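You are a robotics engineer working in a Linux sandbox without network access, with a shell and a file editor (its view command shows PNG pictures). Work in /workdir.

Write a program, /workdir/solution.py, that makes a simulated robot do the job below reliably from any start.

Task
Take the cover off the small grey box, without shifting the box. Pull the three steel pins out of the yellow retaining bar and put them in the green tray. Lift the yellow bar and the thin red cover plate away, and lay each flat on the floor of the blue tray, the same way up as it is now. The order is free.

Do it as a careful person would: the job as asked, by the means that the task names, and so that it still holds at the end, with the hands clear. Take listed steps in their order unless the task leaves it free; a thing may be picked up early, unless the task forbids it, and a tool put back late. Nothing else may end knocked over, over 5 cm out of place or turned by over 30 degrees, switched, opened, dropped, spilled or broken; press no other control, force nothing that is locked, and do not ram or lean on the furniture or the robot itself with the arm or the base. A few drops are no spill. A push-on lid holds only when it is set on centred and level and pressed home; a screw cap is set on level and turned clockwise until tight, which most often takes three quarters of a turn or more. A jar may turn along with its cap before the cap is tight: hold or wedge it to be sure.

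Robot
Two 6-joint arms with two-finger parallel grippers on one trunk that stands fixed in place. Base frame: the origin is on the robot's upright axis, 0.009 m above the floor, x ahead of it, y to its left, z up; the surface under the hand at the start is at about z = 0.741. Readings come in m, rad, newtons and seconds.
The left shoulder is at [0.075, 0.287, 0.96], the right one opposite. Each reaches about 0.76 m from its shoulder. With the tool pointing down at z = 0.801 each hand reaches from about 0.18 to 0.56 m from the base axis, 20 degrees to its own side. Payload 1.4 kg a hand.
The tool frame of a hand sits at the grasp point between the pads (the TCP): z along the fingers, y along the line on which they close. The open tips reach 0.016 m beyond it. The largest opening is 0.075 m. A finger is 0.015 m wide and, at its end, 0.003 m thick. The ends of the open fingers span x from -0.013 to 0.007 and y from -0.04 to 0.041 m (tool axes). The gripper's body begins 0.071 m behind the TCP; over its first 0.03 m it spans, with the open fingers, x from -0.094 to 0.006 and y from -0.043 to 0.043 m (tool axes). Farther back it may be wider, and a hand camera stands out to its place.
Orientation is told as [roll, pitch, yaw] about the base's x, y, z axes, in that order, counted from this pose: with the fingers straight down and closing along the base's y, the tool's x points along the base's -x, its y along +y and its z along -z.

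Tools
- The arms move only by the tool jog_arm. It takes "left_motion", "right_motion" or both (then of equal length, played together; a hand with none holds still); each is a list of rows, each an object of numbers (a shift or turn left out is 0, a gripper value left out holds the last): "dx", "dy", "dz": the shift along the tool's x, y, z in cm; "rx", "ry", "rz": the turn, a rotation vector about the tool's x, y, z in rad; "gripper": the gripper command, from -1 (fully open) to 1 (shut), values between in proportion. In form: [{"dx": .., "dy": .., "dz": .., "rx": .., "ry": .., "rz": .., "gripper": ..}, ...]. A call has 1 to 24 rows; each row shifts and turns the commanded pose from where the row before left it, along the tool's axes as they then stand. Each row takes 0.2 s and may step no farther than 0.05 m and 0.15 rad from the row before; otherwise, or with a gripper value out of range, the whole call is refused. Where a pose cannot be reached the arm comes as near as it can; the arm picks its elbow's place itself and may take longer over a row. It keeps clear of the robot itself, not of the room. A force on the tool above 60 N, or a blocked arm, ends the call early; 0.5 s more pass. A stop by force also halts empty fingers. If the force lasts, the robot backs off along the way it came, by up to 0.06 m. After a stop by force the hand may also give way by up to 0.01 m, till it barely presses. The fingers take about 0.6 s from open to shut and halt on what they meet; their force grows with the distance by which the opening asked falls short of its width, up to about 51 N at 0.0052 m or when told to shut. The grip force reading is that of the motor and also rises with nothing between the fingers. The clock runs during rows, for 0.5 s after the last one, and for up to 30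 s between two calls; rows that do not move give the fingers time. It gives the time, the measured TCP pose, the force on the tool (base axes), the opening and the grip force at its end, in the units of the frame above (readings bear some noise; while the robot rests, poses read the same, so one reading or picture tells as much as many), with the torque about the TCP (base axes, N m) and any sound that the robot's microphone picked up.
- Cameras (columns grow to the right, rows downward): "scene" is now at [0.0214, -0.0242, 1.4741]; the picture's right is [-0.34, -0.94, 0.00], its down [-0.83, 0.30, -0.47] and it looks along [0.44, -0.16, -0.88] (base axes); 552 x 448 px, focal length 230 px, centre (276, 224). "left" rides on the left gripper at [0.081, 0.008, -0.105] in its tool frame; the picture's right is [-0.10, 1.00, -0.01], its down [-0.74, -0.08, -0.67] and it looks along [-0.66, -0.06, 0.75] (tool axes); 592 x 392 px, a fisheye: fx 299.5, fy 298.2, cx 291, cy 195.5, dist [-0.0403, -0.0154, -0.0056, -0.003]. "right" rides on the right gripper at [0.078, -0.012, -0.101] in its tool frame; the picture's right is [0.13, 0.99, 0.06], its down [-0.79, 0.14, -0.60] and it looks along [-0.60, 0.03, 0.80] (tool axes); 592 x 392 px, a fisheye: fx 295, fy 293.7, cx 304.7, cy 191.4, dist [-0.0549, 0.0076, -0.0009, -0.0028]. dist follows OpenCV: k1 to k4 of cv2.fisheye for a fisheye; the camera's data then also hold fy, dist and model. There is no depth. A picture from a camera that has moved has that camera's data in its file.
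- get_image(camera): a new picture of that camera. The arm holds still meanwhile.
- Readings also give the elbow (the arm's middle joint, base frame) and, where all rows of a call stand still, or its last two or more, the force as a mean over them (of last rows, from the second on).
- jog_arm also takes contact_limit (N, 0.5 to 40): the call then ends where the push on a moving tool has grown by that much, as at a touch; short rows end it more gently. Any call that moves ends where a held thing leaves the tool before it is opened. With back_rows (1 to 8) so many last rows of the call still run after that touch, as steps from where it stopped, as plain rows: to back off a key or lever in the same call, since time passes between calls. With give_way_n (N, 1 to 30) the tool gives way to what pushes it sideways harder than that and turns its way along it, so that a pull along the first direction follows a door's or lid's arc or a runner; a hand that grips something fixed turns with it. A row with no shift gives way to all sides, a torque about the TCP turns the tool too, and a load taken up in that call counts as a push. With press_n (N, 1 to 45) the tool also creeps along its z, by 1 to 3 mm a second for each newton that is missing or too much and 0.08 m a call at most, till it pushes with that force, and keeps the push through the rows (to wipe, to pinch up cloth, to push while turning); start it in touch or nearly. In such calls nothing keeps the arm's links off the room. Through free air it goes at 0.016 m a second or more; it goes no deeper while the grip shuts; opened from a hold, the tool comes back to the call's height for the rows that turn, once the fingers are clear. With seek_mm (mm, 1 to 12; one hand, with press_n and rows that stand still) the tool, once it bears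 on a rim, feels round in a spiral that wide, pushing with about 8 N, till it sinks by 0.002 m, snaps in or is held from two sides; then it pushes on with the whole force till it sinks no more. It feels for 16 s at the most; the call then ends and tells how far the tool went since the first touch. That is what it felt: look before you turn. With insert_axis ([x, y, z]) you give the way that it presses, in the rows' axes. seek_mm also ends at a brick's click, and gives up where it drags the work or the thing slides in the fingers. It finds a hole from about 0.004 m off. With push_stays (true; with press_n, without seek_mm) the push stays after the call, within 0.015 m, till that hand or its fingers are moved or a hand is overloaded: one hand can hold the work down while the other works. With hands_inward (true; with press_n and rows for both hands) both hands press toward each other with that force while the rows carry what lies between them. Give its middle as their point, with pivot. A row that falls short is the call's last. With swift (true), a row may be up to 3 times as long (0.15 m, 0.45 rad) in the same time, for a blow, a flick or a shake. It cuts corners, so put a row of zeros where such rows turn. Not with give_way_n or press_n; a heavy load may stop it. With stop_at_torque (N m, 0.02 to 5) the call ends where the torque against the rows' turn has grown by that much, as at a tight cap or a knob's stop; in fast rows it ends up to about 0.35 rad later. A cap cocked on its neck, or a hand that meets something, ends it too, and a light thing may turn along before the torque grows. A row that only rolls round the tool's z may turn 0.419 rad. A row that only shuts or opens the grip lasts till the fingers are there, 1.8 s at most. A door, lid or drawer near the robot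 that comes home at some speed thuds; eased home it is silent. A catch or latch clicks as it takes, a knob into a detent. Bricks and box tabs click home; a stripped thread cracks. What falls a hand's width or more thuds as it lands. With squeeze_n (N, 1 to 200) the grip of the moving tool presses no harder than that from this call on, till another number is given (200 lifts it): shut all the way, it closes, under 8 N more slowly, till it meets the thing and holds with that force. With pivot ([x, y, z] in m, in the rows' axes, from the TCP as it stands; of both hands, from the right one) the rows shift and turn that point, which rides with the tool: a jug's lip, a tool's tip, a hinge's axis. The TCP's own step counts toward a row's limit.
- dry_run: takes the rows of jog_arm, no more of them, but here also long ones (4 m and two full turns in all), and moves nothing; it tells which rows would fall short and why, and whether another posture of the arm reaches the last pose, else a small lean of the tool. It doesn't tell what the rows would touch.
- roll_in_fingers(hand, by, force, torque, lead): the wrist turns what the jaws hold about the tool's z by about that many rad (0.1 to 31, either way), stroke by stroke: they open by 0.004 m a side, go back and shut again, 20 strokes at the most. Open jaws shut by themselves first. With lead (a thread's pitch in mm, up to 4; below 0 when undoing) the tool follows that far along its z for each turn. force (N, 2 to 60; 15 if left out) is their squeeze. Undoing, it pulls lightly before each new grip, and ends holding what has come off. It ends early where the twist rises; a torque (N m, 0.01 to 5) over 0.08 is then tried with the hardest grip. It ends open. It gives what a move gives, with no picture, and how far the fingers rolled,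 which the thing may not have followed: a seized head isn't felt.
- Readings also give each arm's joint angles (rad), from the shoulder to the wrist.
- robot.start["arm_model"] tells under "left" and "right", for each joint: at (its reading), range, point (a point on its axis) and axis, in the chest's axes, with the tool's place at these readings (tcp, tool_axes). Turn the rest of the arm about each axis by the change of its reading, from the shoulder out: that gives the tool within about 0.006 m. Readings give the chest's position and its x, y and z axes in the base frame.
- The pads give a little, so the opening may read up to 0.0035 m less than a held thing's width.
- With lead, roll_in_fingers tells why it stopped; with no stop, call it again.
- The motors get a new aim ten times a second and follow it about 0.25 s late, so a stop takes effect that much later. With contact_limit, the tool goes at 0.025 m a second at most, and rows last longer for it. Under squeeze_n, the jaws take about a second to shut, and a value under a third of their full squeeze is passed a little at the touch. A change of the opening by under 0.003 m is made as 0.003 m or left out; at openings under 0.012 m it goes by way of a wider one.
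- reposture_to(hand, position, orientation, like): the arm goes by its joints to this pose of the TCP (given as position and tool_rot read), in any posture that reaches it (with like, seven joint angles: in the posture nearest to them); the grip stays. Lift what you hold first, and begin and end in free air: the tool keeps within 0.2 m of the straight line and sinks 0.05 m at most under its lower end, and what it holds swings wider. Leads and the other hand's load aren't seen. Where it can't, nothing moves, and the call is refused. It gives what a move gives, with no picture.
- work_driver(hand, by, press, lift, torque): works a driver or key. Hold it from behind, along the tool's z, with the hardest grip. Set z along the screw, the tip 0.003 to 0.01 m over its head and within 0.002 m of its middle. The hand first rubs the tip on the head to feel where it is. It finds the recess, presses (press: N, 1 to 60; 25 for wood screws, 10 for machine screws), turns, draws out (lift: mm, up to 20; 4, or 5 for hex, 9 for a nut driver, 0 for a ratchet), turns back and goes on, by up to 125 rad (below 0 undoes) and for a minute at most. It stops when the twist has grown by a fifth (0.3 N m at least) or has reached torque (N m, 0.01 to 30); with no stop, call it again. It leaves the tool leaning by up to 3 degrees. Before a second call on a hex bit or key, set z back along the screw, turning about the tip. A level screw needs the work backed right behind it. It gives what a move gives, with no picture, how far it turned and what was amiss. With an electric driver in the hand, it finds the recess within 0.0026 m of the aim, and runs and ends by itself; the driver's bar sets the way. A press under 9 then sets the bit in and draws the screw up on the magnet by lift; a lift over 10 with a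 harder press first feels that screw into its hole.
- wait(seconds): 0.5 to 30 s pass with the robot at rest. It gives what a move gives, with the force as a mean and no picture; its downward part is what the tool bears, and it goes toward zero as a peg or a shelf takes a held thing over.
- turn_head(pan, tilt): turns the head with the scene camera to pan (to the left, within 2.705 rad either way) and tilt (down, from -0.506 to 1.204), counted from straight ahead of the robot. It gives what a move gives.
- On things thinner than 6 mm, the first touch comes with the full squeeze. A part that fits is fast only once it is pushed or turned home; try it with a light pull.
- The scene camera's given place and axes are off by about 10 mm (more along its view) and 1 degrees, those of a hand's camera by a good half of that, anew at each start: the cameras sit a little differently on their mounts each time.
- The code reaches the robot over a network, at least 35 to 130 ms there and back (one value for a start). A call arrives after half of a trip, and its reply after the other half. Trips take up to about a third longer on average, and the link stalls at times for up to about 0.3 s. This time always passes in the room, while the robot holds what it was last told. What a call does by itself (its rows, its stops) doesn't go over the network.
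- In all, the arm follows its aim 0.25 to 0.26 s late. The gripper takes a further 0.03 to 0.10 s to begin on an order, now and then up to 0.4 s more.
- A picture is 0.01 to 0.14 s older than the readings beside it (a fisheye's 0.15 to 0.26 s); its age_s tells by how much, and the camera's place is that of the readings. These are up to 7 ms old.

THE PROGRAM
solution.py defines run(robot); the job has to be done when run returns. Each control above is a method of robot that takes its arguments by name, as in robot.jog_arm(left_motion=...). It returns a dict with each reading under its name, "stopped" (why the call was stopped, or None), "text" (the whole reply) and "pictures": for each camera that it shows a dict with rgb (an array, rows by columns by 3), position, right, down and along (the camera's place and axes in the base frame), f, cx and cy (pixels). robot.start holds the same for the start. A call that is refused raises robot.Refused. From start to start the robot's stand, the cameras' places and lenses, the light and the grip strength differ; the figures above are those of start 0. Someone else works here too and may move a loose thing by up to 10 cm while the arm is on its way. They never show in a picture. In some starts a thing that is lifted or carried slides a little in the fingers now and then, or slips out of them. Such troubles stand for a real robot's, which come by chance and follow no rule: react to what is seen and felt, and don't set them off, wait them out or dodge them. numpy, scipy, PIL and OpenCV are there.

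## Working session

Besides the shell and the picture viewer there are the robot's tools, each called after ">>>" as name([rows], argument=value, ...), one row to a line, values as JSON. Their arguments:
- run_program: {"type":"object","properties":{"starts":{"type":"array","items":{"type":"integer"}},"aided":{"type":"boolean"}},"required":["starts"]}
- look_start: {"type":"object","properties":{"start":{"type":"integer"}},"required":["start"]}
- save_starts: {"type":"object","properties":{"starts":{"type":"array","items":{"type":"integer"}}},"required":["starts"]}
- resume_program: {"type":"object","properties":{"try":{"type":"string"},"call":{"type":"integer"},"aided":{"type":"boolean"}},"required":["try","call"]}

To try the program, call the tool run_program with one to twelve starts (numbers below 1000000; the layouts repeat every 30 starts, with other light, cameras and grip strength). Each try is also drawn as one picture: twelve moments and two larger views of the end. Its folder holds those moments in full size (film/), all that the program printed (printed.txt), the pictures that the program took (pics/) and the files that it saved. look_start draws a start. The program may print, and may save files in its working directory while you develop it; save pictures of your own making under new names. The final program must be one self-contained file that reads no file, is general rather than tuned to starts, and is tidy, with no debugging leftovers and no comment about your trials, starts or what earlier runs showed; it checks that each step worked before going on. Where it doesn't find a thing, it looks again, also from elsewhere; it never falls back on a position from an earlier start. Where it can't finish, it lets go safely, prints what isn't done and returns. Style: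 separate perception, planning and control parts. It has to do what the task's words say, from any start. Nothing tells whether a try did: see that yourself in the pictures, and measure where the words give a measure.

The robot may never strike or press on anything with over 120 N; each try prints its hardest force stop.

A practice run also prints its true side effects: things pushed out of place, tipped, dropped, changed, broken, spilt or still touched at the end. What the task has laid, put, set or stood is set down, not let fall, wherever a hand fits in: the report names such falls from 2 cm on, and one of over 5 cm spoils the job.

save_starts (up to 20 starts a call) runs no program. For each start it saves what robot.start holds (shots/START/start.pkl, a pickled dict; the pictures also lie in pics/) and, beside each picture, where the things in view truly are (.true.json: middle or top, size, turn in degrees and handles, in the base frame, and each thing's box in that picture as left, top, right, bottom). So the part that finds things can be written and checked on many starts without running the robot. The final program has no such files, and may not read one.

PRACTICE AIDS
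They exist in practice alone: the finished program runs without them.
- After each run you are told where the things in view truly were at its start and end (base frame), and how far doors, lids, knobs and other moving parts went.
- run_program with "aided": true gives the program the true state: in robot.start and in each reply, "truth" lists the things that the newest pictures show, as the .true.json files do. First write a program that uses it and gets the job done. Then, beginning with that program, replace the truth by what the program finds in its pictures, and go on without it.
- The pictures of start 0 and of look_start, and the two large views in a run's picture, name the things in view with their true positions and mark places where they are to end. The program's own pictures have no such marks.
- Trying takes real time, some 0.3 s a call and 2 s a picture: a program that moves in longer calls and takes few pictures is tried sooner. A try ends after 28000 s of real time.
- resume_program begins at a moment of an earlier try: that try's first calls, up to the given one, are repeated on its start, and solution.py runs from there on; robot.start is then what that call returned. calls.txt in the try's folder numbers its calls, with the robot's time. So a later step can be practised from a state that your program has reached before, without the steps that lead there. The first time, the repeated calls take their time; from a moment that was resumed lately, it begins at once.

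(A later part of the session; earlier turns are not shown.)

```bash
cd /workdir && sed -n 40,380p src/2_perception.py
```

```text
    def restore(self, snapshot):
        self.mean, self.cov = map(np.copy, snapshot)

    def loosen(self, slot, sigma):
        self.cov[slot, slot] += np.diag(np.square(sigma))

    def forget(self, slot, sigma, keep=0.0):
        self.mean[slot] *= keep
        self.cov[slot] *= keep
        self.cov[:, slot] *= keep
        self.loosen(slot, sigma * np.sqrt(1 - keep ** 2))

    def sharpened(self, information):
        """The covariance after measurements that carry this information."""
        cov = np.linalg.solve(np.eye(len(self.mean)) + self.cov @ information, self.cov)
        return (cov + cov.T) / 2


class Hand:
    """Where a hand and its camera truly are, given what the motors read."""

    PLAY = anyhow(1.3 * MM, 0.25 * DEG)

    def __init__(self, belief, start, side):
        self.belief, self.side = belief, side
        self.kinematics = Kinematics(start, side)
        self.reading = self.last_seen = self.kinematics.tool
        self.opening = start[side + "_opening"]
        self.given_mount = inverse(self.reading) @ given_pose(start["pictures"][side])
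        self.mount_slot = belief.add(anyhow(6 * MM, 0.35 * DEG))
        joints, tool, base = np.full(6, 2 * DEG), anyhow(2 * MM, 1 * DEG), anyhow(12 * MM, 1 * DEG)
        self.slot = belief.add(np.concatenate([joints, tool, base, self.PLAY]))
        self.play_slot = slice(self.slot.stop - 6, self.slot.stop)
        # These errors turn the tool by degrees, yet leave the fingertips near their reading.
        at_tips = self.error_model(self.reading)[:3] / (MM * np.array([[7], [7], [12]]))
        information = np.zeros_like(belief.cov)
        information[self.slot, self.slot] = at_tips.T @ at_tips
        belief.cov = belief.sharpened(information)

    def error_model(self, reading):
        """The tool's nudge for each unit of joint, tool, base and play error."""
        model = np.zeros(reading.shape[:-2] + (6, 24))
        model[..., :6] = self.kinematics.jacobian(self.kinematics.solve(reading))
        model[..., :3, 6:9] = model[..., 3:, 9:12] = axes_of(reading)
        model[..., 12:18] = model[..., 18:] = np.eye(6)
        model[..., :3, 15:18] = np.cross((origin(reading) - self.kinematics.shoulder)[..., None, :], np.eye(3))
        return model

    def error(self, reading):
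        return self.error_model(reading) @ self.belief.mean[self.slot]

    def reading_for(self, pose):
        return nudged(pose, -self.error(nudged(pose, -self.error(pose))))

    def joints_for(self, pose):
        return self.kinematics.solve(self.reading_for(pose))

    def forget_play(self):
        """The gears' play is the less known the farther the hand has moved since its last picture."""
        moved = norm(difference(self.reading, self.last_seen) * anyhow(1, 0.15))
        self.belief.forget(self.play_slot, self.PLAY, 0.9 * np.exp(-moved / 0.1))
        self.last_seen = self.reading

    @property
    def pose(self):
        return nudged(self.reading, self.error(self.reading))

    @property
    def mount(self):
        return nudged(self.given_mount, self.belief.mean[self.mount_slot])


class Thing:
    """A rigid thing whose pose is kept relative to its holder: a hand, another thing or none."""

    def __init__(self, belief, name, shape, colour):
        self.belief, self.name, self.shape, self.colour = belief, name, shape, colour
        self.slot = belief.add(anyhow(MM, DEG))
        self.holder, self.guess, self.last_pose = None, None, np.eye(4)

    def put(self, relative, sigma, holder=None):
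        self.holder, self.guess = holder, relative
        self.belief.forget(self.slot, sigma)

    def lose(self):
        if self.known:
            self.last_pose = self.pose
        self.holder, self.guess = None, None

    @property
    def known(self):
        return self.guess is not None and getattr(self.holder, "known", True)

    @property
    def relative(self):
        return nudged(self.guess, self.belief.mean[self.slot])

    @property
    def pose(self):
        return self.holder.pose @ self.relative if self.holder else self.relative


def given_pose(picture):
    axes = np.transpose([picture["right"], picture["down"], picture["along"]])
    return frame(picture["position"] - TABLE_GUESS, Rotation.from_matrix(axes).as_matrix())


def sample(image, pixels, outside=None):
    pixels = pixels.astype(np.float32)
    border = cv2.BORDER_REPLICATE if outside is None else cv2.BORDER_CONSTANT
    return cv2.remap(image, pixels[..., 0], pixels[..., 1], cv2.INTER_LINEAR, None, border, outside or 0)


class View:
    """A picture with its lens, its colour maps and the mask of what the robot hides."""

    def __init__(self, picture, hand):
        self.hand, self.given = hand, given_pose(picture)
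        self.focal = np.array([picture["f"], picture.get("fy", picture["f"])])
        self.centre = np.array([picture["cx"], picture["cy"]]) - 0.5
        self.fisheye = picture["dist"] if picture.get("model") == "fisheye" else None
        self.rgb = np.asarray(picture["rgb"], np.float32)
        self.hidden = np.zeros(self.rgb.shape[:2], np.float32)
        level = np.log(cv2.GaussianBlur(self.rgb, (0, 0), 0.7) + 15)
        r, g, b = level.transpose(2, 0, 1)
        self.maps = {
            "blue": b - r - 0.25 * g,
            "green": 0.85 * g - (r + b) / 2 - 0.5 * np.maximum(np.abs(r - b) - 0.25, 0),
            "yellow": np.minimum(r, g) - b - np.maximum(np.abs(r - g - 0.08) - 0.1, 0),
            "red": r - np.maximum(g, b),
            "dark": -level.max(2),
            "grey": level}

    def project(self, points):
        """Pixels of points that are given in the camera's frame."""
        flat, depth = points[..., :2], points[..., 2:]
        if self.fisheye is None:
            return flat / np.maximum(depth, 0.02) * self.focal + self.centre
        angle = np.arctan2(norm(flat)[..., None], depth)
        bent = angle * np.polyval([*self.fisheye[::-1], 1], np.minimum(angle, 1.25) ** 2)
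        return unit(flat) * bent * self.focal + self.centre

    @property
    def off_centre(self):
        return (np.dstack(np.indices(self.hidden.shape)[::-1]) - self.centre) / self.focal

    def rays(self):
        """The direction in which each pixel looks."""
        angles = np.linspace(0, 1.25, 100)
        radii = (self.project(turn(Y, angles) @ Z)[:, 0] - self.centre[0]) / self.focal[0]
        angle = np.interp(norm(self.off_centre), radii, angles)[..., None]
        return np.dstack([unit(self.off_centre) * np.sin(angle), np.cos(angle)])

    def hide_own_hand(self):
        def pixels(points):
            return self.project(apply(inverse(self.hand.mount), points)).round().astype(np.int32)

        body = pixels(grid([0], np.linspace(-55, 55, 9), [-56]) * MM)
        body = np.vstack([body, body[[-1, 0]] + np.int32([0, len(self.hidden)])])
        for polygon in [body] + [pixels(finger) for finger in Jaws(self.hand.opening).fingers]:
            cv2.fillPoly(self.hidden, [polygon], 1)
        self.hidden[norm(self.off_centre) > 0.97] = 1
        self.hidden = cv2.dilate(self.hidden, np.ones((7, 7)))

    def hide_balls(self, centres, radii):
        for centre, radius, pixel in zip(centres, radii, self.project(centres)):
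            if centre[2] > radius:
                distance = centre[2] if self.fisheye is None else norm(centre)
                cv2.circle(self.hidden, tuple(map(int, pixel)), int(self.focal[0] * radius / distance) + 4, 1, -1)

    def across(self, image, pixels, normals, offsets, outside=None):
        """The image along each normal, averaged a little along the edge."""
        spots = pixels[:, None] + offsets[..., None] * normals[:, None]
        sideways = (normals[:, ::-1] * [1, -1])[:, None]
        return sum(sample(image, spots + shift * sideways, outside) for shift in (-1, 0, 1)) / 3

    def find_edges(self, colour, pixels, normals, reach):
        """How far out along each normal the colour ends, and how much to trust that (0 to 1)."""
        offsets = np.arange(-np.ceil(reach.max()) - 2, np.ceil(reach.max()) + 2.1, 0.5)
        profile = self.across(self.maps[colour], pixels, normals, offsets)
        drop, offsets = (profile[:, :-8] - profile[:, 8:]) / LEAST_CONTRAST[colour], offsets[4:-4]
        if colour == "grey":
            drop = np.abs(drop).max(2)
        drop[self.across(self.hidden, pixels, normals, offsets, 1) > 0] = 0
        nearness = np.exp(-0.5 * (offsets / reach[:, None]) ** 2) * (np.abs(offsets) <= reach[:, None])
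        best = (np.minimum(drop, 4 + 0.1 * drop) * nearness).argmax(1)
        contrast, found = drop[np.arange(len(best)), best], offsets[best]
        for _ in range(3):
            colours = self.across(self.rgb, pixels, normals, found[:, None] + np.linspace(-3, 3, 13)) + 5
            inner, outer = colours[:, :3].mean(1), colours[:, -3:].mean(1)
            change = inner - outer
            if colour not in ("dark", "grey"):  # go by hue alone, which shadows leave in place
                change = change - unit(inner + outer) * dot(change, unit(inner + outer))[:, None]
            share = dot(colours[:, 3:-3].mean(1) - outer, change) / (dot(inner - outer, change) + 1e-6)
            found = found + np.clip((share - 0.5) * 3.5, -0.6, 0.6)
        glare = np.maximum(inner, outer).max(1) > 250
        return found, (contrast > 1) * np.minimum(contrast / 2.5, 1) ** 2 * np.where(glare, 0.2, 1)


Match = namedtuple("Match", "rows offsets trust edges pixels")
Support = namedtuple("Support", "share count")
UNSEEN = Support(0, 0)


def robust_normal_equations(match, residuals, width, weight):
    """Information and pull of a match; each edge may be off as a whole, and outliers fade."""
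    w = weight * match.trust / (1 + (residuals / width) ** 2) ** 2 / width ** 2
    members = (match.edges == np.unique(match.edges)[:, None]) * w
    edge_trust = (members @ match.trust + 1e-9) / (members.sum(1) + 1e-9)
    shared = members @ match.rows
    damped = shared.T / (members.sum(1) + weight * edge_trust / (0.3 * width) ** 2)
    weighted = match.rows.T * w
    return weighted @ match.rows - damped @ shared, weighted @ match.offsets - damped @ (members @ match.offsets)


def free_range(things, starts, rays):
    """How far each ray gets before it meets one of the things, up to a few metres."""
    ranges = np.full(np.broadcast_shapes(starts.shape, rays.shape)[:-1], 9.0)
    for thing in things:
        pose = thing.pose
        own_starts, own_rays = (starts - origin(pose)) @ axes_of(pose), rays @ axes_of(pose) + 1e-12
        margin = [2 * MM, 2 * MM, 0] if thing.shape is PIN else 0.3 * MM
        for middle, half in thing.shape.boxes:
            low, high = ((middle + sign * (half + margin) - own_starts) / own_rays for sign in (-1, 1))
            enter, leave = np.minimum(low, high).max(-1), np.maximum(low, high).min(-1)
            ranges = np.where((enter < leave) & (leave > 0), np.minimum(ranges, enter), ranges)
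    return ranges


class World:
    """All that is known of the parts, the hands and the cameras."""

    def __init__(self, start):
        self.belief = belief = Belief()
        self.hands = {side: Hand(belief, start, side) for side in ("left", "right")}
        self.head_slot = belief.add(anyhow(14 * MM, 1.2 * DEG))
        self.green = Thing(belief, "green tray", GREEN_TRAY, "green")
        self.blue = Thing(belief, "blue tray", BLUE_TRAY, "blue")
        self.box = Thing(belief, "grey box", BOX, "grey")
        self.plate = Thing(belief, "red plate", PLATE, "red")
        self.bar = Thing(belief, "yellow bar", BAR, "yellow")
        self.pins = [Thing(belief, f"pin {i + 1}", PIN, "grey") for i in range(len(PIN_SEATS))]
        for pin, seat in zip(self.pins, PIN_SEATS):
            pin.put(frame(seat), upright(MM, DEG), self.bar)
        self.stack = [self.bar, self.plate, self.box]  # from the top down, as far as still untouched
        self.support = {}  # for each thing, in the latest picture

    @property
    def things(self):
        return [t for t in (self.green, self.blue, self.box, self.plate, self.bar, *self.pins) if t.known]

    @property
    def parts(self):
        return [*self.pins, self.bar, self.plate]

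    @property
    def load(self):
        return next((part for part in self.parts if isinstance(part.holder, Hand)), None)

    def unstack(self, part):
        self.stack = [thing for thing in self.stack if thing is not part]

    def tray_for(self, part):
        return self.green if part.shape is PIN else self.blue

    def lying_on(self, part):
        """The other parts that rest on this one or in it."""
        points = apply(part.pose, grid(*(spread(half, 5 * MM)[:, 0] for half in part.shape.half[:2]), [0]))
        return [p for p in self.parts if p is not part and p.known and free_range([p], points, Z).min() < 1]

    def ground(self, points):
        """The height of the topmost known surface at each point."""
        return np.maximum(1 - free_range(self.things, points * (X + Y) + Z, -Z), 0)

    def is_placed(self, part):
        """Whether the part is within its tray's walls and, unless it is a pin, flat on the floor."""
        tray = self.tray_for(part)
        if not (part.known and tray.known) or part is self.load:
            return False
        pose = inverse(tray.pose) @ part.pose
        height = origin(pose)[2] + tray.shape.half[2] - Tray.FLOOR
        if part.shape is PIN:
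            return (np.abs(origin(pose)[:2]) < tray.shape.inside).all() and height < PIN.half[2] + 4 * MM
        within = (np.abs(apply(pose, part.shape.rim())[:, :2]) < tray.shape.inside + MM).all()
        return within and tilt_of(pose) < 4 * DEG and abs(height - part.shape.half[2]) < 3 * MM

    def eye(self, view):
        if view.hand:
            return view.hand.pose @ view.hand.mount
        return nudged(view.given, self.belief.mean[self.head_slot])

    def view_of(self, camera, picture):
        """Prepare a picture; wide open fingers in it also show how the camera sits on its hand."""
        hand = self.hands.get(camera)
        view = View(picture, hand)
        if hand:
            hand.reading = view.given @ inverse(hand.given_mount)
            hand.forget_play()
            if hand.opening > Jaws.WIDEST - MM:
                self.fit(view, [hand])
            view.hide_own_hand()
        for other in self.hands.values():
            if other is not hand:
                centres, radii = arm_balls(other)
                view.hide_balls(apply(inverse(self.eye(view)), centres), radii)
        return view

    def match(self, view, target, poses, limit):
        """Compare a thing's outline, or that of the hand's own fingers, with the picture."""
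        hand, eye, pose = view.hand, poses[view], poses[target]
        shape, colour = (Jaws(Jaws.WIDEST), "dark") if target is hand else (target.shape, target.colour)
        seen_from = origin(inverse(pose) @ eye)
        outline = shape.outline(seen_from, (2 if shape is PIN else 3) * norm(seen_from) / view.focal[0])
        points, outward = apply(pose, outline.points), outline.normals @ axes_of(pose).T
        pixels, ahead, beside = (view.project(apply(inverse(eye) @ pose, outline.points + 1e-5 * direction))
                                 for direction in (0, outline.tangents, outline.normals))
        normals = unit(ahead - pixels)[:, ::-1] * [1, -1]
        scale = dot(beside - pixels, normals) / 1e-5
        normals *= np.sign(scale)[:, None]

        visible = sample(view.hidden, pixels[:, None] + normals[:, None] * [[-3], [3]], 1).max(1) == 0
        others, rays = [t for t in self.things if target not in (t, hand)], points - origin(eye)
        visible &= free_range(others, origin(eye), unit(rays)) > norm(rays) - 3 * MM
        if not visible.any():
            return None
        points, outward, pixels, normals = points[visible], outward[visible], pixels[visible], normals[visible]

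        rows = np.zeros((len(points), len(self.belief.mean)))
        link = target
        while isinstance(link, Thing):
            rows[:, link.slot] = wrench(points, outward, origin(poses[link]), axes_of(poses[link.holder]))
            link = link.holder
        rows[:, hand.mount_slot if hand else self.head_slot] = -wrench(points, outward, origin(eye), axes_of(poses[hand]))
        for mover, sign in ((link, 1), (hand, -1)):
            if mover and link is not hand:
                rows[:, mover.slot] = sign * wrench(points, outward, origin(poses[mover])) @ mover.error_model(mover.reading)
        rows *= np.abs(scale[visible, None])
        reach = np.clip(3 * np.sqrt(dot(rows @ self.belief.cov, rows)), 3, limit)
        return Match(rows, *view.find_edges(colour, pixels, normals, reach), outline.edges[visible], pixels)
```

```bash
cd /workdir && cat src/3_planning.py src/4_control.py
```

```text
# --------------------------------------------------------------------------
# Planning
# --------------------------------------------------------------------------

RELEASE_PLAY = 7 * MM  # how much wider than a part the jaws open to let it go
SAFE_HEIGHT = 120 * MM  # above everything that takes part in the job
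CORNERS = grid(*[(-1, 1)] * 3)

# A grip is the hand's pose in the part's frame, a spot the part's resting pose in its tray's frame,
# and a tilt the pose, relative to the spot, in which the part touches down.
Options = namedtuple("Options", "cost grip width opening spot tilt", defaults=(None, None))


def chosen(options, index):
    return Options(*(column[index] for column in options if column is not None))


class Terrain:
    """The table and the things on it, as upright boxes to be kept off."""

    def __init__(self, things):
        self.boxes = [(np.eye(2), np.zeros(2), np.full(2, 9.0), 0.0)]
        for thing in things:
            for middle, half in thing.shape.boxes:
                corners = apply(thing.pose, middle + half * CORNERS)
                centre, size, angle = cv2.minAreaRect(np.float32(corners[:, :2] / MM))
                axes = turn(Z, -angle * DEG)[:2, :2]
                self.boxes.append((axes, axes @ centre * MM, np.array(size) * MM / 2, corners[:, 2].max()))

    def gaps(self, poses, centres, radii):
        """For each box: its level gap to each ball, and how far that ball hangs below its top."""
        placed = apply(poses, centres)
        for axes, middle, half, top in self.boxes:
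            beyond = np.maximum(np.abs(placed[..., :2] @ axes.T - middle) - half, 0)
            yield np.hypot(beyond[..., 0], beyond[..., 1]) - radii, top - placed[..., 2] + radii

    def room(self, poses, centres, radii=0):
        """How far the balls could move sideways at each pose."""
        return np.min([np.where(depth > 2 * MM, gap, 1).min(-1) for gap, depth in self.gaps(poses, centres, radii)], 0)

    def rise(self, poses, margin, centres, radii=0):
        """How far each pose has to go up (or may go down) for the balls to clear everything by the margin."""
        depths = [np.where(gap < margin, depth, -1).max(-1) for gap, depth in self.gaps(poses, centres, radii)]
        return np.max(depths, 0) + margin


def crowding(room):
    return np.where(room > MM, np.polyval([1, 1.5, 0], 4 * MM / np.maximum(room, MM)), np.inf)


def bearing(hand, poses):
    away = origin(poses) - hand.kinematics.shoulder
    return np.arctan2(away[..., 1], away[..., 0])


def strain(hand, poses):
    """A cost for working near the end of the arm's reach, infinite beyond it."""
    typical = frame(origin(poses).reshape(-1, 3).mean(0), hand_axes(bearing(hand, poses).mean(), 30 * DEG))
    joints = hand.kinematics.solve(nudged(raised(poses, 20 * MM), -hand.error(typical)))
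    slack = hand.kinematics.slack(joints)
    return np.where(slack > 0.01, (0.07 / np.maximum(slack, 0.01)) ** 2, np.inf)


def quarter_turns(part):
    """By how many quarter turns a fallen bar has rolled over."""
    return round(np.arctan2(*part.pose[2, 1:3]) / (np.pi / 2)) if part.shape is BAR else 0


def stance(part, set_down=False):
    """The turn from a level frame to the part's own, and the part's half size in that level frame.

    A bar that has rolled over gets a quarter turn back each time that it is set down.
    """
    turns = quarter_turns(part)
    axes = turn(X, (turns - set_down * np.sign(turns)) * np.pi / 2)
    if part.shape is PIN and abs(part.pose[2, 2]) < 0.7:
        up = unit(part.pose[2, :3] * (X + Y))
        axes = np.array([Z, np.cross(up, Z), up])
    return frame(axes=axes), part.shape.half[np.abs(axes).argmax(1)]


def grip_depth(part):
    height = 2 * stance(part)[1][2]
    return 0.43 * height if quarter_turns(part) else min(17 * MM, 0.75 * height, height - 1.2 * MM)


def pinch(heading, lean, depth):
    """Hand poses whose pads reach this deep below the origin and bear evenly about it."""
    axes = hand_axes(heading, lean)
    pad = Jaws.PAD @ axes.swapaxes(-1, -2)
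    top = pad[..., 2].min(-1, keepdims=True) + depth
    touching = (pad[..., 2] < top)[..., None]
    middle = (pad * touching).sum(-2) / touching.sum(-2)
    return frame(-np.concatenate([middle[..., :2], top], -1), axes)


def backed(pose, distance):
    """The hand's pose moved as nearly upward as it can be without a finger pushing what is between them."""
    closing = axes_of(pose)[:, 1]
    return shifted(pose, distance * unit(Z - closing * closing[2]))


def grips(world, hand, part):
    """The best ways in which the hand can take the part from where it is."""
    own, half = stance(part)
    standing, slope = half[2] == PIN.half[2], round(tilt_of(part.pose @ inverse(own)) / (5 * DEG))
    headings = np.arange(0, 360, 15 if standing else 90) * DEG
    offsets = [0] if standing else np.linspace(-0.85, 0.85, 11) * half[0]
    heading, lean, offset = grid(headings, np.arange(-slope, 10 + slope) * 5 * DEG, offsets).T
    poses = shifted(pinch(heading, lean, grip_depth(part)), offset[:, None] * (turn(Z, heading) @ X) + half[2] * Z)
    length, width = 2 * np.where(np.abs(np.sin(heading))[:, None] > 0.7, half[1::-1], half[:2]).T
    grip = inverse(own) @ poses
    cost = strain(hand, part.pose @ grip) + ((np.pi - tilt_of(part.pose @ grip)) / (35 * DEG)) ** 2
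    cost += np.where(np.abs(offset) < 0.43 * length, (offset / (0.25 * half[0])) ** 2, np.inf)
    centres, radii = hand_balls(hand, 0)
    cost[(norm(np.maximum(np.abs(apply(poses, centres)) - half, 0)) < radii).any(1)] = np.inf

    terrain = Terrain(set(world.things) - {part, *world.lying_on(part)})
    openings = np.minimum(width + MM * np.array([[20], [8]]), Jaws.WIDEST)
    rooms = openings - width
    for opening in np.unique(openings):
        room = terrain.room(part.pose @ grip, *hand_balls(hand, opening))
        rooms = np.where(openings == opening, np.minimum(rooms, room), rooms)
    cost += crowding(rooms.max(0))
    options = Options(cost, grip, width, rooms.argmax(0).choose(openings))
    return chosen(options, np.argsort(cost)[:min(60, np.isfinite(cost).sum())])


def free_spots(tray, terrain, part):
    """The poses in which the part fits on the tray's floor, and what their tightness costs."""
    own, half = stance(part, set_down=True)
    step, yaw_step = {PIN: (8 * MM, 30), BAR: (3 * MM, 5), PLATE: (6 * MM, 15)}[part.shape]
    across = [np.arange(-(inside // step), inside / step) * step for inside in tray.shape.inside]
    places = grid(*across, [half[2] + Tray.FLOOR - tray.shape.half[2]], np.arange(0, 360, yaw_step) * DEG)
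    spots = frame(places[:, :3], turn(Z, places[:, 3]))
    spots = spots[(np.abs(apply(spots, half * CORNERS)[..., :2]) < tray.shape.inside - 2 * MM).all((1, 2))] @ own
    cost = crowding(terrain.room(tray.pose @ spots, part.shape.rim()))
    return spots[np.isfinite(cost)], cost[np.isfinite(cost)]


def tilts_for(part, grip, angle):
    """The part tipped up on a lower edge: about the jaws' line, or so that a bar that has rolled topples back."""
    own, half = stance(part, set_down=True)
    axis = np.tile(X, (len(grip), 1)) if quarter_turns(part) else axes_of(own @ grip)[..., 1]
    axes = turn(axis, angle)
    lowest = -np.sign(axes[:, 2]) * half
    return inverse(own) @ frame(lowest - times(axes, lowest), axes) @ own


def transfers(world, hand, part, options, angle=0.0):
    """For each free spot in the part's tray, the best of these grips to set it down with; the best first."""
    tray, terrain = world.tray_for(part), Terrain(set(world.things) - {part})
    spots, cost = free_spots(tray, terrain, part)
    if not len(spots) or not len(options.cost):
        return chosen(options, slice(0))
    tilts = tilts_for(part, options.grip, angle)
    poses = (tray.pose @ spots)[:, None] @ (tilts @ options.grip)
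    costs = options.cost + strain(hand, poses)
    best = costs.argmin(1)
    poses, options = poses[np.arange(len(best)), best], chosen(options, best)
    cost += costs.min(1) + (norm(difference(tray.pose @ spots, part.pose)[:, 3:]) / 2.5) ** 2
    for width in np.unique(options.width):
        these = np.isfinite(cost) & (options.width == width)
        cost[these] += crowding(terrain.room(poses[these], *hand_balls(hand, width + RELEASE_PLAY)))
    return chosen(options._replace(cost=cost, spot=spots, tilt=tilts[best]), np.argsort(cost)[:np.isfinite(cost).sum()])


def cost_for_plate(world, hand, bar_spots):
    """For each spot of the bar, the cost of the best transfer that it leaves for the plate."""
    if not world.plate.known or world.is_placed(world.plate):
        return 0
    later = transfers(world, hand, world.plate, grips(world, hand, world.plate))
    if not len(later.cost):
        return 0
    later = chosen(later, np.unique(np.geomspace(1, len(later.cost), 600).astype(int)) - 1)
    fingers = apply(later.grip, (later.width[:, None, None] / 2 + 9 * MM) * np.array([Y, -Y]) + 10 * MM * Z)
    taken = np.concatenate([apply(later.spot, fingers), apply(later.spot, (PLATE.half * CORNERS)[::2])], 1)
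    gaps = (norm(np.maximum(np.abs(apply(inverse(spot), taken)) - BAR.half, 0)[..., :2]).min(1) for spot in bar_spots)
    return np.minimum([np.min(later.cost + crowding(gap)) for gap in gaps], 100)


def best_transfer(world, hand, part, options):
    """The cheapest transfer, or None; the part touches down level unless that will not do."""
    turns, best = quarter_turns(part), None
    angles = [{1: 40, 2: 25}[abs(turns)] * np.sign(turns)] if turns else [0, 5, -5, 12, -12, 25, -25, 40, -40]
    for angle in angles:
        if best and best.cost < 2 * abs(angle):
            break
        found = transfers(world, hand, part, options, angle * DEG)
        if len(found.cost):
            cost = found.cost + 2 * abs(angle) + (cost_for_plate(world, hand, found.spot) if part is world.bar else 0)
            if not best or cost.min() < best.cost:
                best = chosen(found._replace(cost=cost), cost.argmin())
    return best


def plan_pick(world, hand, part):
    """The grip that serves best both for taking the part and for setting it down, or None."""
    return best_transfer(world, hand, part, grips(world, hand, part))


def plan_place(world, hand, part, width):
    """The best spot for a part as it now sits in the fingers, or None."""
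    widths = np.array([width])
    return best_transfer(world, hand, part, Options(np.zeros(1), inverse(part.relative)[None], widths, widths))


def needed_rise(world, hand, poses, margin):
    """How far each pose has to go up (or may go down) for the hand and its load to keep the margin."""
    centres, radii = hand_balls(hand, hand.opening)
    if world.load and world.load.holder is hand:
        rim = apply(world.load.relative, world.load.shape.rim())
        centres, radii = np.vstack([centres, rim]), np.pad(radii, (0, len(rim)))
    return Terrain(set(world.things) - {world.load}).rise(poses, margin, centres, radii)


def plan_path(world, hand, goal, margin, via=()):
    """Up, over and down to the goal: above everything if the hand is empty, else no higher than need be."""
    corners = [hand.pose, *via, goal]
    ends = hand.kinematics.solve(np.array(corners[-2:]))
    if np.ptp(ends[:, -1]) > 2.5:  # the wrist cannot turn the short way round
        halfway = hand.kinematics.forward(ends.mean(0))[0]
        corners.insert(-1, frame(origin(corners[-2] + goal) / 2, axes_of(halfway)))
    step = min(margin, 25 * MM)
    over = polyline(corners, step)
    if world.load:
        over[:, 2, 3] = np.minimum(over[:, 2, 3], goal[2, 3])
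    else:
        over[:, 2, 3] = np.maximum(over[:, 2, 3], SAFE_HEIGHT)
    over = np.concatenate([[hand.pose], over])
    height = origin(over)[:, 2] + np.maximum(needed_rise(world, hand, over, margin), 0)
    height = np.minimum(np.maximum.accumulate(height), np.maximum.accumulate(height[::-1])[::-1])
    padded = np.pad(height, 1, mode="edge")
    over[:, 2, 3] = np.max([padded[:-2], height, padded[2:]], 0)
    return polyline([hand.pose, *over, goal], 1.5 * step)


def plan_carry(world, hand, goal):
    """A low path for the load.  Flat parts leave the box lengthwise: off its side, one that slipped would flip."""
    load, box, margin = world.load, world.box, 12 * MM
    paths = [plan_path(world, hand, goal, margin)]
    if load.shape is not PIN and free_range([box], origin(load.pose), -Z) < 1:
        along, across = axes_of(box.pose).T[:2]
        along = along * np.sign(along @ (hand.kinematics.shoulder - origin(box.pose)))
        overlap = BOX.half[0] - ((apply(load.pose, load.shape.rim()) - origin(box.pose)) @ along).min()
        for gap in MM * np.array([15, 30, 45]):
            beyond = shifted(hand.pose, (overlap + gap) * along)
            past = shifted(beyond, 0.5 * across * (across @ origin(goal - beyond)))
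            paths.append(plan_path(world, hand, goal, margin, [beyond, past]))

    def cost(path):
        steps, heights = norm(np.diff(origin(path), axis=0)), origin(path[1:] - goal)[:, 2]
        return steps @ (heights + 20 * MM) + (hand.kinematics.slack(hand.joints_for(path)).min() < -0.02)

    return min(paths, key=lambda path: cost(path) + 0.5 * (path is paths[0]))


def plan_vantage(world, hand, target, distance, aside):
    """A pose from which the hand's camera sees the target past the fingertips and the box, or None."""
    heading, lean, ahead = grid(np.arange(-75, 76, 15), np.arange(0, 41, 5), [24, 32, 42]).T * DEG
    axes = hand_axes(bearing(hand, frame(target)) + heading, lean)
    poses = frame(target - times(axes, origin(hand.mount) + distance * turn(-Y, ahead) @ Z), axes)
    rise = np.maximum(needed_rise(world, hand, poses, 30 * MM), SAFE_HEIGHT - origin(poses)[:, 2]).clip(0)
    poses = raised(poses, rise)
    hidden = free_range([world.box] * world.box.known, target, unit(origin(poses @ hand.mount) - target)) < 1
    cost = strain(hand, poses) + ((heading - aside) ** 2 + lean ** 2 + ahead ** 2) / 0.25 + rise / 0.03 + 5 * hidden
    return poses[cost.argmin()] if np.isfinite(cost.min()) else None


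def places_to_search(world, part):
    """Where a lost part was last and, unless that was down in its tray, places round about."""
    last, tray = origin(part.last_pose), world.tray_for(part)
    if free_range([tray], last, -Z) < PIN.half[2] + 4 * MM:
        return [origin(tray.pose)]
    places = last * (X + Y) + np.vstack([np.zeros(3), 0.12 * turn(Z, np.arange(4) * np.pi / 2) @ Y])
    return places[in_work_area(places)]


# --------------------------------------------------------------------------
# Control
# --------------------------------------------------------------------------

class Trouble(Exception):
    """A step did not work."""
    gravity = 1


class Blocked(Trouble):
    """The arm has met something."""
    gravity = 10


class Hopeless(Trouble):
    """Something that the job cannot do without is nowhere to be seen."""
    gravity = np.inf


class Lag:
    """How far each joint trails its command: a bias, plus friction in the way that it last moved."""

    def __init__(self):
        self.values = np.transpose([np.zeros(6), [0.003, 0.014, 0.006, 0.006, 0.005, 0.004]])
        self.cov = np.tile(np.diag([0.008, 0.002]) ** 2, (6, 1, 1))

    def __call__(self, way):
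        bias, friction = self.values.T
        return bias + way * friction

    def learn(self, way, shortfall, distance):
        self.cov[:, 0, 0] += (0.0007 + 0.008 * distance) ** 2
        effect = np.transpose([np.abs(way), way])
        shared = times(self.cov, effect)
        gain = shared / (dot(effect, shared) + 0.004 ** 2)[:, None]
        self.values += gain * np.clip(shortfall, -0.015, 0.015)[:, None]
        self.cov -= gain[:, :, None] * shared[:, None]


class Arm:
    """Steers one soft arm."""

    ROW_KEYS = ("dx", "dy", "dz", "rx", "ry", "rz")
    MOST_ROWS = 24
    JERKINESS = np.array([0.5, 1.6, 1.1, 1.1, 0.8, 0.5]) / 1000

    def __init__(self, robot, hand):
        self.robot, self.hand, self.kinematics, self.lag = robot, hand, hand.kinematics, Lag()
        self.restart(robot.start)

    def note(self, reply):
        side = self.hand.side
        axes = Rotation.from_euler("xyz", reply[side + "_tool_rot"]).as_matrix() @ TOOL_DOWN
        self.hand.reading = frame(reply[side + "_position"] - TABLE_GUESS, axes)
        self.hand.opening = reply[side + "_opening"]

    def restart(self, reply):
        """Rows count from the commanded pose, so make that pose known by commanding the present one."""
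        side = self.hand.side
        self.note(reply)
        self.command = self.hand.reading
        with suppress(self.robot.Refused):
            self.note(self.robot.reposture_to(
                hand=side, position=reply[side + "_position"], orientation=reply[side + "_tool_rot"]))

    def jog(self, rows, **limits):
        for first in range(0, len(rows), self.MOST_ROWS):
            reply = self.robot.jog_arm(**{self.hand.side + "_motion": rows[first:first + self.MOST_ROWS]}, **limits)
            self.note(reply)
            if reply["stopped"]:
                self.restart(reply)
                raise (Trouble if "left the tool" in reply["stopped"] else Blocked)(reply["stopped"])

    def come_to_rest(self):
        for _ in range(5):
            before = self.hand.reading
            self.note(self.robot.wait(seconds=0.5))
            if norm(origin(self.hand.reading) - origin(before)) < 0.6 * MM:
                return

    def drive(self, path, free=True):
        """Take the joints along a path, then ease the command so that friction holds them there."""
        here = self.kinematics.solve(self.hand.reading)
        last, ways = here, [np.zeros(6)]
        for joints in path:
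            moves = np.abs(joints - last) > 4e-4
            ways.append(np.where(moves, np.sign(joints - last), ways[-1]))
            last = np.where(moves, joints, last)
        aims = path + self.lag(np.array(ways[1:]))
        aims = np.array([here + self.lag(0.7 * ways[1]), *aims, *[aims[-1]] * 3, path[-1] + self.lag(0)])
        rows = []
        for aim in self.kinematics.forward(aims)[0]:
            for pose in line(self.command, aim, 0.045, 0.14):
                row = difference(inverse(self.command) @ pose, np.eye(4)) * anyhow(100, 1)
                rows.append(dict(zip(self.ROW_KEYS, row.tolist())))
                self.command = pose
        self.jog(rows)
        self.come_to_rest()
        if free:
            self.lag.learn(ways[-1], path[-1] - self.kinematics.solve(self.hand.reading), norm(path[-1] - here))

    def follow(self, poses, free=True):
        self.drive(self.hand.joints_for(poses), free)

    def slide(self, goal, free=True):
        self.follow(line(self.hand.pose, goal, 5 * MM), free)

    def is_at(self, goal, tolerance):
        error = difference(goal, self.hand.pose)
        return (np.abs(error[:3]) < tolerance).all() and norm(error[3:]) < 1.5 * DEG

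    def settle(self, goal, tolerance, tries=5):
        """Creep up to the goal with as few joints as will do, since each one that moves does so in jerks."""
        weights, subsets = np.r_[tolerance.min() / tolerance, 0.1, 0.1, 0.1], grid(*[(0, 1)] * 6)[1:]
        for _ in range(tries):
            if self.is_at(goal, tolerance):
                return
            here, error = self.kinematics.solve(self.hand.reading), difference(goal, self.hand.pose) * weights
            effect = self.kinematics.jacobian(here) * weights[:, None] * subsets[:, None]
            back = effect.swapaxes(1, 2)
            steps = times(np.linalg.inv(back @ effect + 1e-4 * np.eye(6)), back @ error)
            cost = norm(error - times(effect, steps)) ** 2 + np.square(effect * self.JERKINESS).sum((1, 2))
            self.drive(here + steps[[cost.argmin()]])

    def open(self, opening):
        self.jog([{"gripper": float(np.clip(1 - 2 * opening / Jaws.WIDEST, -1, 1))}, {"dx": 0}])

    def shut(self, force):
        self.jog([{"gripper": 1}, {"dx": 0}, {"dx": 0}], squeeze_n=force)
```

```bash
cd /workdir && cat src/5_task.py; cat dev/rec.py; cat dev/drop1.py; cat dev/ed.py
```

```text
# --------------------------------------------------------------------------
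# The job
# --------------------------------------------------------------------------

SQUEEZE = {PIN: 20, BAR: 25, PLATE: 15}
HEAD_POSES = ((0, 0.95), (-0.4, 0.9), (0.4, 0.9), (0, 0.7))
MOST_TRIES = 12  # to find or to take any one part
PATIENCE = 30  # the job is given up when the gravity of its troubles adds up to this


class Job:
    def __init__(self, robot):
        self.robot, self.world = robot, World(robot.start)
        self.arms = [Arm(robot, self.world.hands[side]) for side in ("right", "left")]  # the working one first
        for side in self.world.hands:
            self.world.view_of(side, robot.start["pictures"][side])
        self.calibrated, self.doubted, self.confirmed = set(), set(), set()
        self.tries, self.surveys = Counter(), 0
        self.aim_higher = Counter()  # for each part, after grips that came out too deep or too shallow
        self.load_width = 0.0

    @property
    def arm(self):
        return self.arms[0]

    @property
    def hand(self):
        return self.arm.hand

    # Moving

    def park(self, arm):
        goal = frame([0.27, 0.38 * np.sign(arm.kinematics.shoulder[1]), 0.21], TOOL_DOWN)
        if norm(origin(arm.hand.pose - goal)) > 0.05:
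            arm.follow(plan_path(self.world, arm.hand, goal, 40 * MM))

    def travel(self, goal, margin):
        self.arm.follow(plan_path(self.world, self.hand, goal, margin))

    def withdraw(self):
        """Open a little, draw the fingers off whatever they were round, and open wide."""
        self.arm.open(self.hand.opening + MM + RELEASE_PLAY)
        clear = backed(self.hand.pose, 18 * MM)
        self.arm.follow(polyline([self.hand.pose, clear, raised(clear, (12 + 35 * abs(clear[2, 1])) * MM)], 5 * MM))
        self.arm.open(Jaws.WIDEST)

    # Looking

    def view(self, camera):
        return self.world.view_of(camera, self.robot.get_image(camera=camera)["pictures"][camera])

    def look(self, needed=None):
        """Update the world from the hand's camera, and make sure of the load and of what is needed next."""
        world = self.world
        if self.load_is_gone():
            raise Trouble(f"the {world.load.name} has left the fingers")
        view = self.view(self.hand.side)
        world.track(view)
        self.doubted |= {t for t in world.things if t.colour != "grey" and world.is_missing(t, 0.2)}
        self.doubted -= {world.load, *filter(world.is_seen, world.things)}
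        self.confirmed -= self.doubted
        if world.is_missing(needed) and needed not in self.confirmed:
            self.doubted.add(needed)
            raise Trouble(f"the {needed.name} does not show where it was")
        return view

    def look_at(self, target, distance, aside=0.0):
        vantage = plan_vantage(self.world, self.hand, target, distance, aside)
        if vantage is not None:
            self.travel(vantage, 30 * MM)
        view = self.look()
        self.confirmed |= set(filter(self.world.is_seen, self.world.things))
        return view

    def view_of_table(self, attempt):
        """A view from afar: with the head turned this way and that, then with the hand's camera."""
        if attempt % 6 >= len(HEAD_POSES):
            return self.look_at(np.array([0.5, 0.1 * (-1) ** attempt, 0]), 0.35)
        for arm in self.arms:
            self.park(arm)
        pan, tilt = HEAD_POSES[attempt % 6]
        self.robot.turn_head(pan=pan, tilt=tilt)
        return self.view("scene")

    def survey(self, sought):
        """Look for trays or the stack, each time from elsewhere; what is found has yet to be confirmed."""
        world = self.world
        if self.surveys >= MOST_TRIES:
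            raise Hopeless("not found: " + ", ".join(thing.name for thing in sought))
        self.surveys += 1
        view = self.view_of_table(self.surveys - 1)
        for thing in sought:
            if thing in world.stack:
                world.find_stack(view)
            else:
                world.find_level(view, thing, 0)
        world.track(view)
        self.doubted |= set(sought)

    def calibrate(self):
        """Close looks from several sides tell how the hand and its camera truly stand."""
        top, tray = self.world.stack[0], self.world.blue
        for thing, distance, aside in ((top, 0.27, 0), (tray, 0.25, -0.3), (top, 0.2, -0.6)):
            self.look_at(origin(thing.pose), distance, aside)
        self.calibrated.add(self.hand)

    def confirm(self, thing):
        """Look at a thing from up to three sides.  If it never shows it is lost, perhaps along with the box."""
        world = self.world
        self.confirmed -= {thing, world.box}
        for aside in (0, 0.7, -0.7):
            self.look_at(origin(thing.pose), 0.22, aside)
            if thing in self.confirmed:
                return
        if world.box in self.confirmed:
            world.unstack(thing)
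        for lost in world.stack if thing in world.stack else [thing]:
            lost.lose()

    def search(self, part):
        """Look for a lost part from three sides, first from afar and then closely."""
        self.tries[part] += 1
        for place in places_to_search(self.world, part):
            for distance, enough in ((0.25, 0.65), (0.2, 1)):
                sights = [Sight(self.world, self.look_at(place, distance, aside), part) for aside in (0.7, 0, -0.7)]
                pose, sigma, sureness = Search(self.world, part, sights).locate(place)
                if sureness < enough:
                    break
                place = origin(pose)
            else:
                part.put(pose, sigma)
                self.confirmed.add(part)
                self.doubted.discard(part)
                return
        self.tries[part] += MOST_TRIES // 2
        raise Trouble(f"not found: {part.name}")

    # Handling

    def load_is_gone(self):
        return self.world.load and self.hand.opening < min(self.load_width - 5 * MM, 0.8 * self.load_width)

    def take(self, part):
        """Pick the part up; failing a plan, change hands, or else make room by laying the bar down anew."""
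        world = self.world
        self.tries[part] += 1
        if plan := plan_pick(world, self.hand, part):
            self.pick(part, plan)
        elif plan_pick(world, self.arms[1].hand, part):
            self.park(self.arm)
            self.arms.reverse()
        elif part is world.plate and self.tries[part] < 3 and (plan := plan_pick(world, self.hand, world.bar)):
            self.pick(world.bar, plan)
        else:
            self.tries[part] += MOST_TRIES // 3
            world.unstack(part)
            part.lose()
            raise Trouble(f"no hand can get the {part.name} to its tray")

    def approach(self, part, grip):
        arm, hover, landmark = self.arm, 12 * MM + grip_depth(part), part.holder or part
        tolerance = MM * np.array([1.5, 1.5, 0.6 if part.shape is PLATE else 1.5])
        self.travel(backed(part.pose @ grip, hover), 15 * MM)
        self.world.belief.loosen(part.slot, 5 * CREEPING)
        self.look(landmark)
        arm.settle(backed(part.pose @ grip, hover), MM * np.array([3, 3, 6]))
        arm.slide(backed(part.pose @ grip, MM))
        for _ in range(6):
            self.look(landmark)
            if arm.is_at(part.pose @ grip, 1.25 * tolerance):
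                return
            arm.settle(part.pose @ grip, tolerance)
        raise Trouble(f"the fingers did not get round the {part.name}")

    def pick(self, part, plan):
        arm, hand, world = self.arm, self.hand, self.world
        grip = inverse(part.pose) @ raised(part.pose @ plan.grip, np.clip(self.aim_higher[part], -MM, MM))
        arm.open(plan.opening)
        self.approach(part, grip)
        self.confirmed.clear()
        world.unstack(part)
        arm.shut(SQUEEZE[part.shape])
        world.belief.loosen(part.slot, 5 * CREEPING)
        self.look()
        self.doubted.add(part)
        too_deep = hand.opening > plan.width + 1.5 * MM
        too_high = origin(hand.pose - part.pose @ grip)[2] > 0.5 * grip_depth(part)
        if too_deep or too_high or hand.opening < plan.width - 4 * MM:
            self.aim_higher[part] += 0.4 * MM if too_deep else -0.4 * MM
            raise Trouble(f"the fingers have no good hold on the {part.name}")
        held = inverse(hand.pose) @ part.pose
        arm.slide(raised(hand.pose, 22 * MM if part.shape is PIN else 10 * MM))
        part.put(held, SLIDING / 2, hand)
        self.load_width = plan.width
        self.look()

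    def place(self, part):
        arm, hand, world, tray = self.arm, self.hand, self.world, self.world.tray_for(part)
        plan = plan_place(world, hand, part, self.load_width)
        if plan is None:
            self.put_down()
            raise Trouble(f"there is no way to set the {part.name} down as it is held")

        def goal(height):
            return raised(tray.pose @ plan.spot @ plan.tilt @ inverse(part.relative), height)

        hover = 2 * tray.shape.half[2] + 8 * MM
        arm.follow(plan_carry(world, hand, goal(hover)))
        self.look(tray)
        arm.settle(goal(hover - 3 * MM), MM * np.array([2, 2, 6]))
        arm.slide(goal(4 * MM))
        self.look(tray)
        arm.slide(goal(-2 * MM), free=False)
        self.look()
        tilted = tilt_of(plan.tilt) > 6 * DEG
        if tilted and abs(hand.pose[2, 1]) < 0.5:  # one end is down; the part pivots between level jaws
            flat = shifted(goal(0), origin(tray.pose @ (plan.spot - plan.spot @ plan.tilt)))
            part.lose()
            arm.slide(raised(flat, max(0, needed_rise(world, hand, flat, MM))), free=False)
        elif tilted:
            part.lose()
        else:
            part.put(inverse(tray.pose) @ part.pose, anyhow(1.5 * MM, 1.5 * DEG), tray)
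        self.confirmed = set()
        self.withdraw()
        self.look()
        if not world.is_placed(part):
            part.lose()

    def put_down(self):
        """Lower the load onto whatever is under it, and let go."""
        with suppress(Trouble):
            drop = MM - needed_rise(self.world, self.hand, self.hand.pose, MM)
            self.arm.slide(raised(self.hand.pose, -drop), free=False)
        self.world.load.lose()
        self.withdraw()

    def back_off(self):
        """After a step has failed: go up and clear, keeping hold of a load that is still there."""
        if self.load_is_gone():
            self.world.load.lose()
        if not self.world.load:
            self.withdraw()
        height = origin(self.hand.pose)[2]
        if height < SAFE_HEIGHT:
            self.arm.slide(raised(self.hand.pose, 10 * MM if self.world.load else SAFE_HEIGHT - height))

    # The order of things

    def step(self):
        """Do what is most urgent; tells whether there was anything left to do."""
        world = self.world
        parts = [part for part in world.parts if self.tries[part] < MOST_TRIES]
        if sought := [thing for thing in (world.green, world.blue, world.stack[0]) if not thing.known]:
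            self.survey(sought)
        elif self.hand not in self.calibrated:
            self.calibrate()
        elif doubted := [thing for thing in world.things if thing in self.doubted]:
            self.confirm(doubted[0])
        elif world.load:
            self.place(world.load)
        elif lost := [part for part in parts if not part.known]:
            self.search(lost[-1])
        elif ready := [part for part in parts if not world.is_placed(part) and not world.lying_on(part)]:
            self.take(ready[0])
        elif unchecked := [part for part in parts if world.is_placed(part) and part not in self.confirmed]:
            self.confirm(unchecked[-1])
        else:
            return False
        return True

    def work(self):
        patience = PATIENCE
        while patience > 0:
            try:
                if not self.step():
                    return
            except (Trouble, self.robot.Refused) as trouble:
                print("Trouble:", trouble)
                patience -= getattr(trouble, "gravity", 1)
                if isinstance(trouble, Blocked):
                    self.confirmed, self.doubted = set(), {t for t in self.world.things if t.colour != "grey"}
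                with suppress(Trouble):
                    self.back_off()

    def finish(self):
        with suppress(Trouble):
            if self.world.load:
                self.put_down()
        with suppress(Trouble):
            self.park(self.arm)
        left = [part for part in self.world.parts if not self.world.is_placed(part)]
        for part in left:
            print(f"Not done: the {part.name} was not seen lying properly in the {self.world.tray_for(part).name}.")
        if not left:
            print("Done: the pins are in the green tray, and the bar and the plate lie flat in the blue tray.")


def run(robot):
    job = Job(robot)
    try:
        job.work()
    finally:
        job.finish()


# ---- development recorder ----
import pickle as _pk, time as _tm, traceback as _tb, io as _io
_real_run = run
_NAMES = {"green tray": "pass tray", "blue tray": "workpiece tray", "grey box": "controller module", "red plate": "blank plate", "yellow bar": "dowel pin holder"}
def _dump(o):
    class P(_pk.Pickler):
        def persistent_id(s, x):
            if isinstance(x, type) and globals().get(x.__name__) is x and x.__module__ == World.__module__: return x.__name__
            if isinstance(x, Block):
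                for k, v in globals().items():
                    if v is x: return k
        def reducer_override(s, x):
            if not isinstance(x, (type, tuple)) and type(x).__module__ == World.__module__ and globals().get(type(x).__name__) is type(x):
                import copyreg
                return copyreg._reconstructor, (type(x), object, None), x.__dict__
            return NotImplemented
    b = _io.BytesIO(); P(b).dump(o); return b.getvalue()
def run(robot):
    np.set_printoptions(precision=1, suppress=True, linewidth=200)
    CALLS, LOOKS, OUT, ALL = [], [], [], {}
    S = dict(truth=robot.start.get('truth', []), t=0, npic=0)
    def log(*a): OUT.append(f"[{len(CALLS)} t{S['t']:.0f}] " + ' '.join(map(str, a)))
    import builtins
    def pr(*a): log('PRINT', *a); builtins.print(*a)
    globals()['print'] = pr
    class R:
        start = robot.start; Refused = robot.Refused
        def __getattr__(s, n):
            def f(**k):
                try: d = getattr(robot, n)(**k)
                except robot.Refused as e: log('REFUSED', n, e); raise
                CALLS.append((n, k, {a: b for a, b in d.items() if a != 'pictures'}))
                ALL.update({t['name']: t for t in d.get('truth', []) if 'centre' in t})
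                S['t'] = d.get('time', S['t'])
                if n == 'get_image': S['truth'] = d.get('truth', []); S['npic'] += 1
                if d.get('stopped'): log('STOPPED', d['stopped'])
                for a in d:
                    if 'sound' in a or 'heard' in a: log('SOUND', d[a])
                if 'squeeze_n' in k: log('shut', [(d[x + '_opening'], d[x + '_gripper_force']) for x in ('left', 'right') if x + '_motion' in k])
                return d
            return f
    vo, tr = World.view_of, World.track
    def view_of(w, cam, pic):
        LOOKS.append(dict(call=len(CALLS), cam=cam, n=S['npic'], pic={k: v for k, v in pic.items() if k != 'rgb'}, world=_dump(w), truth=S['truth']))
        return vo(w, cam, pic)
    def track(w, view, *a, **k):
        tr(w, view, *a, **k); o = []; m = [t for t in w.things if w.is_missing(t)]
        LOOKS[-1]['after'] = _dump(w)
        for t in w.things:
            s = w.support.get(t); x = t.name.split()[0][:3] + (t.name[-1] if t.shape is PIN else '') + (f":{s.share:.2f}/{s.count}" if s else ':-')
            o.append(x)
        log('look', len(LOOKS) - 1, [f.name for f in _tb.extract_stack()[-4:-1]], 'MISSING' if m else '', *[t.name for t in m], '|', *o)
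        return m
    World.view_of, World.track = view_of, track
    for name in ('plan_pick', 'plan_place'):
        def wrap(fn, name=name):
            def g(w, h, part, *a):
                t0 = _tm.process_time(); p = fn(w, h, part, *a)
                if p is None: log(name, part.name, h.side, 'NONE'); return p
                hp = part.pose @ p.grip; pl = w.tray_for(part).pose @ p.spot @ p.tilt @ p.grip
                log(name, part.name, h.side, f'cost {p.cost:.2f} w {p.width*1e3:.0f}/{p.opening*1e3:.0f} lean {180-tilt_of(hp)/DEG:.0f}/{180-tilt_of(pl)/DEG:.0f} head {yaw_of(-hp)/DEG:.0f}/{yaw_of(-pl)/DEG:.0f} grip', origin(p.grip) * 1e3, 'spot', origin(p.spot) * 1e3, f'yaw {yaw_of(p.spot)/DEG:.0f} tilt {tilt_of(p.tilt)/DEG:.0f} q3 {h.joints_for(hp)[2]:.2f}/{h.joints_for(pl)[2]:.2f} cpu {_tm.process_time()-t0:.1f}')
                return p
            return g
        globals()[name] = wrap(globals()[name])
    lo, fa = Search.locate, World.fit_all
    def locate(s, near):
        t0 = _tm.process_time(); p, sg, c = lo(s, near)
        log('LOCATE', s.part.name, origin(p) * 1e3, f'yaw {yaw_of(p)/DEG:.0f} tilt {tilt_of(p)/DEG:.0f} sure {c:.1f} cpu {_tm.process_time()-t0:.1f}', [(t['centre'], t['yaw'], t['tilt']) for t in ALL.values() if t['name'] == _NAMES.get(s.part.name)])
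        return p, sg, c
    def fit_all(w, view, prior, loosened=None):
        n = fa(w, view, prior, loosened)
        if not loosened: S['n0'] = n
        elif n > S['n0'] + 25: log('SHIFTED', [t.name for t in w.things if t.slot == loosened[0]] or 'hand', round(S['n0']), round(n))
        return n
    Search.locate, World.fit_all = locate, fit_all
    try: _real_run(R())
    except Exception: pr(_tb.format_exc())
    log('cpu', _tm.process_time())
    open('log.txt', 'w').write('\n'.join(OUT) + '\n')
    st = dict(robot.start, pictures={c: {k: v for k, v in p.items() if k != 'rgb'} for c, p in robot.start['pictures'].items()})
    _pk.dump((st, CALLS, LOOKS), open('log.pkl', 'wb'))

_place = Job.place
_DROP = dict(which=('yellow bar', 'red plate'), lo=0.08, hi=0.9)
def _dropping(self, part):
    if not hasattr(self, 'rng'):
        self.rng = np.random.default_rng(int(abs(self.robot.start['pictures']['right']['f']) * 1e4 + abs(self.robot.start['left_position'][1]) * 1e7)); self.dropped = set()
    if part.name in _DROP['which'] and part not in self.dropped:
        self.dropped.add(part)
        w = self.world; tray = w.tray_for(part)
        plan = plan_place(w, self.hand, part, self.load_width)
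        path = plan_carry(w, self.hand, raised(tray.pose @ plan.spot @ plan.tilt @ inverse(part.relative), 2 * tray.shape.half[2] + 8 * MM))
        f = self.rng.uniform(_DROP['lo'], _DROP['hi'])
        self.arm.follow(path[:int(f * len(path)) + 1])
        print('DROP', part.name, round(f, 2), (origin(inverse(w.box.pose) @ part.pose) * 1e3 + [0, 0, 30]).round())
        self.arm.open(self.load_width + 8 * MM)
        part.lose()
        raise Trouble('injected')
    _place(self, part)
Job.place = _dropping
def sub(f,a,b):
    s=open(f).read();assert s.count(a)==1,(f,a,s.count(a));open(f,'w').write(s.replace(a,b))
def between(f,a,b,new):
    s=open(f).read();i=s.index(a);j=s.index(b,i) if b else len(s);open(f,'w').write(s[:i]+new+s[j:])
G,S,P,L,C,T=['/workdir/src/'+n+'.py' for n in('0_geometry','1_shapes','2_perception','3_planning','4_control','5_task')]
```

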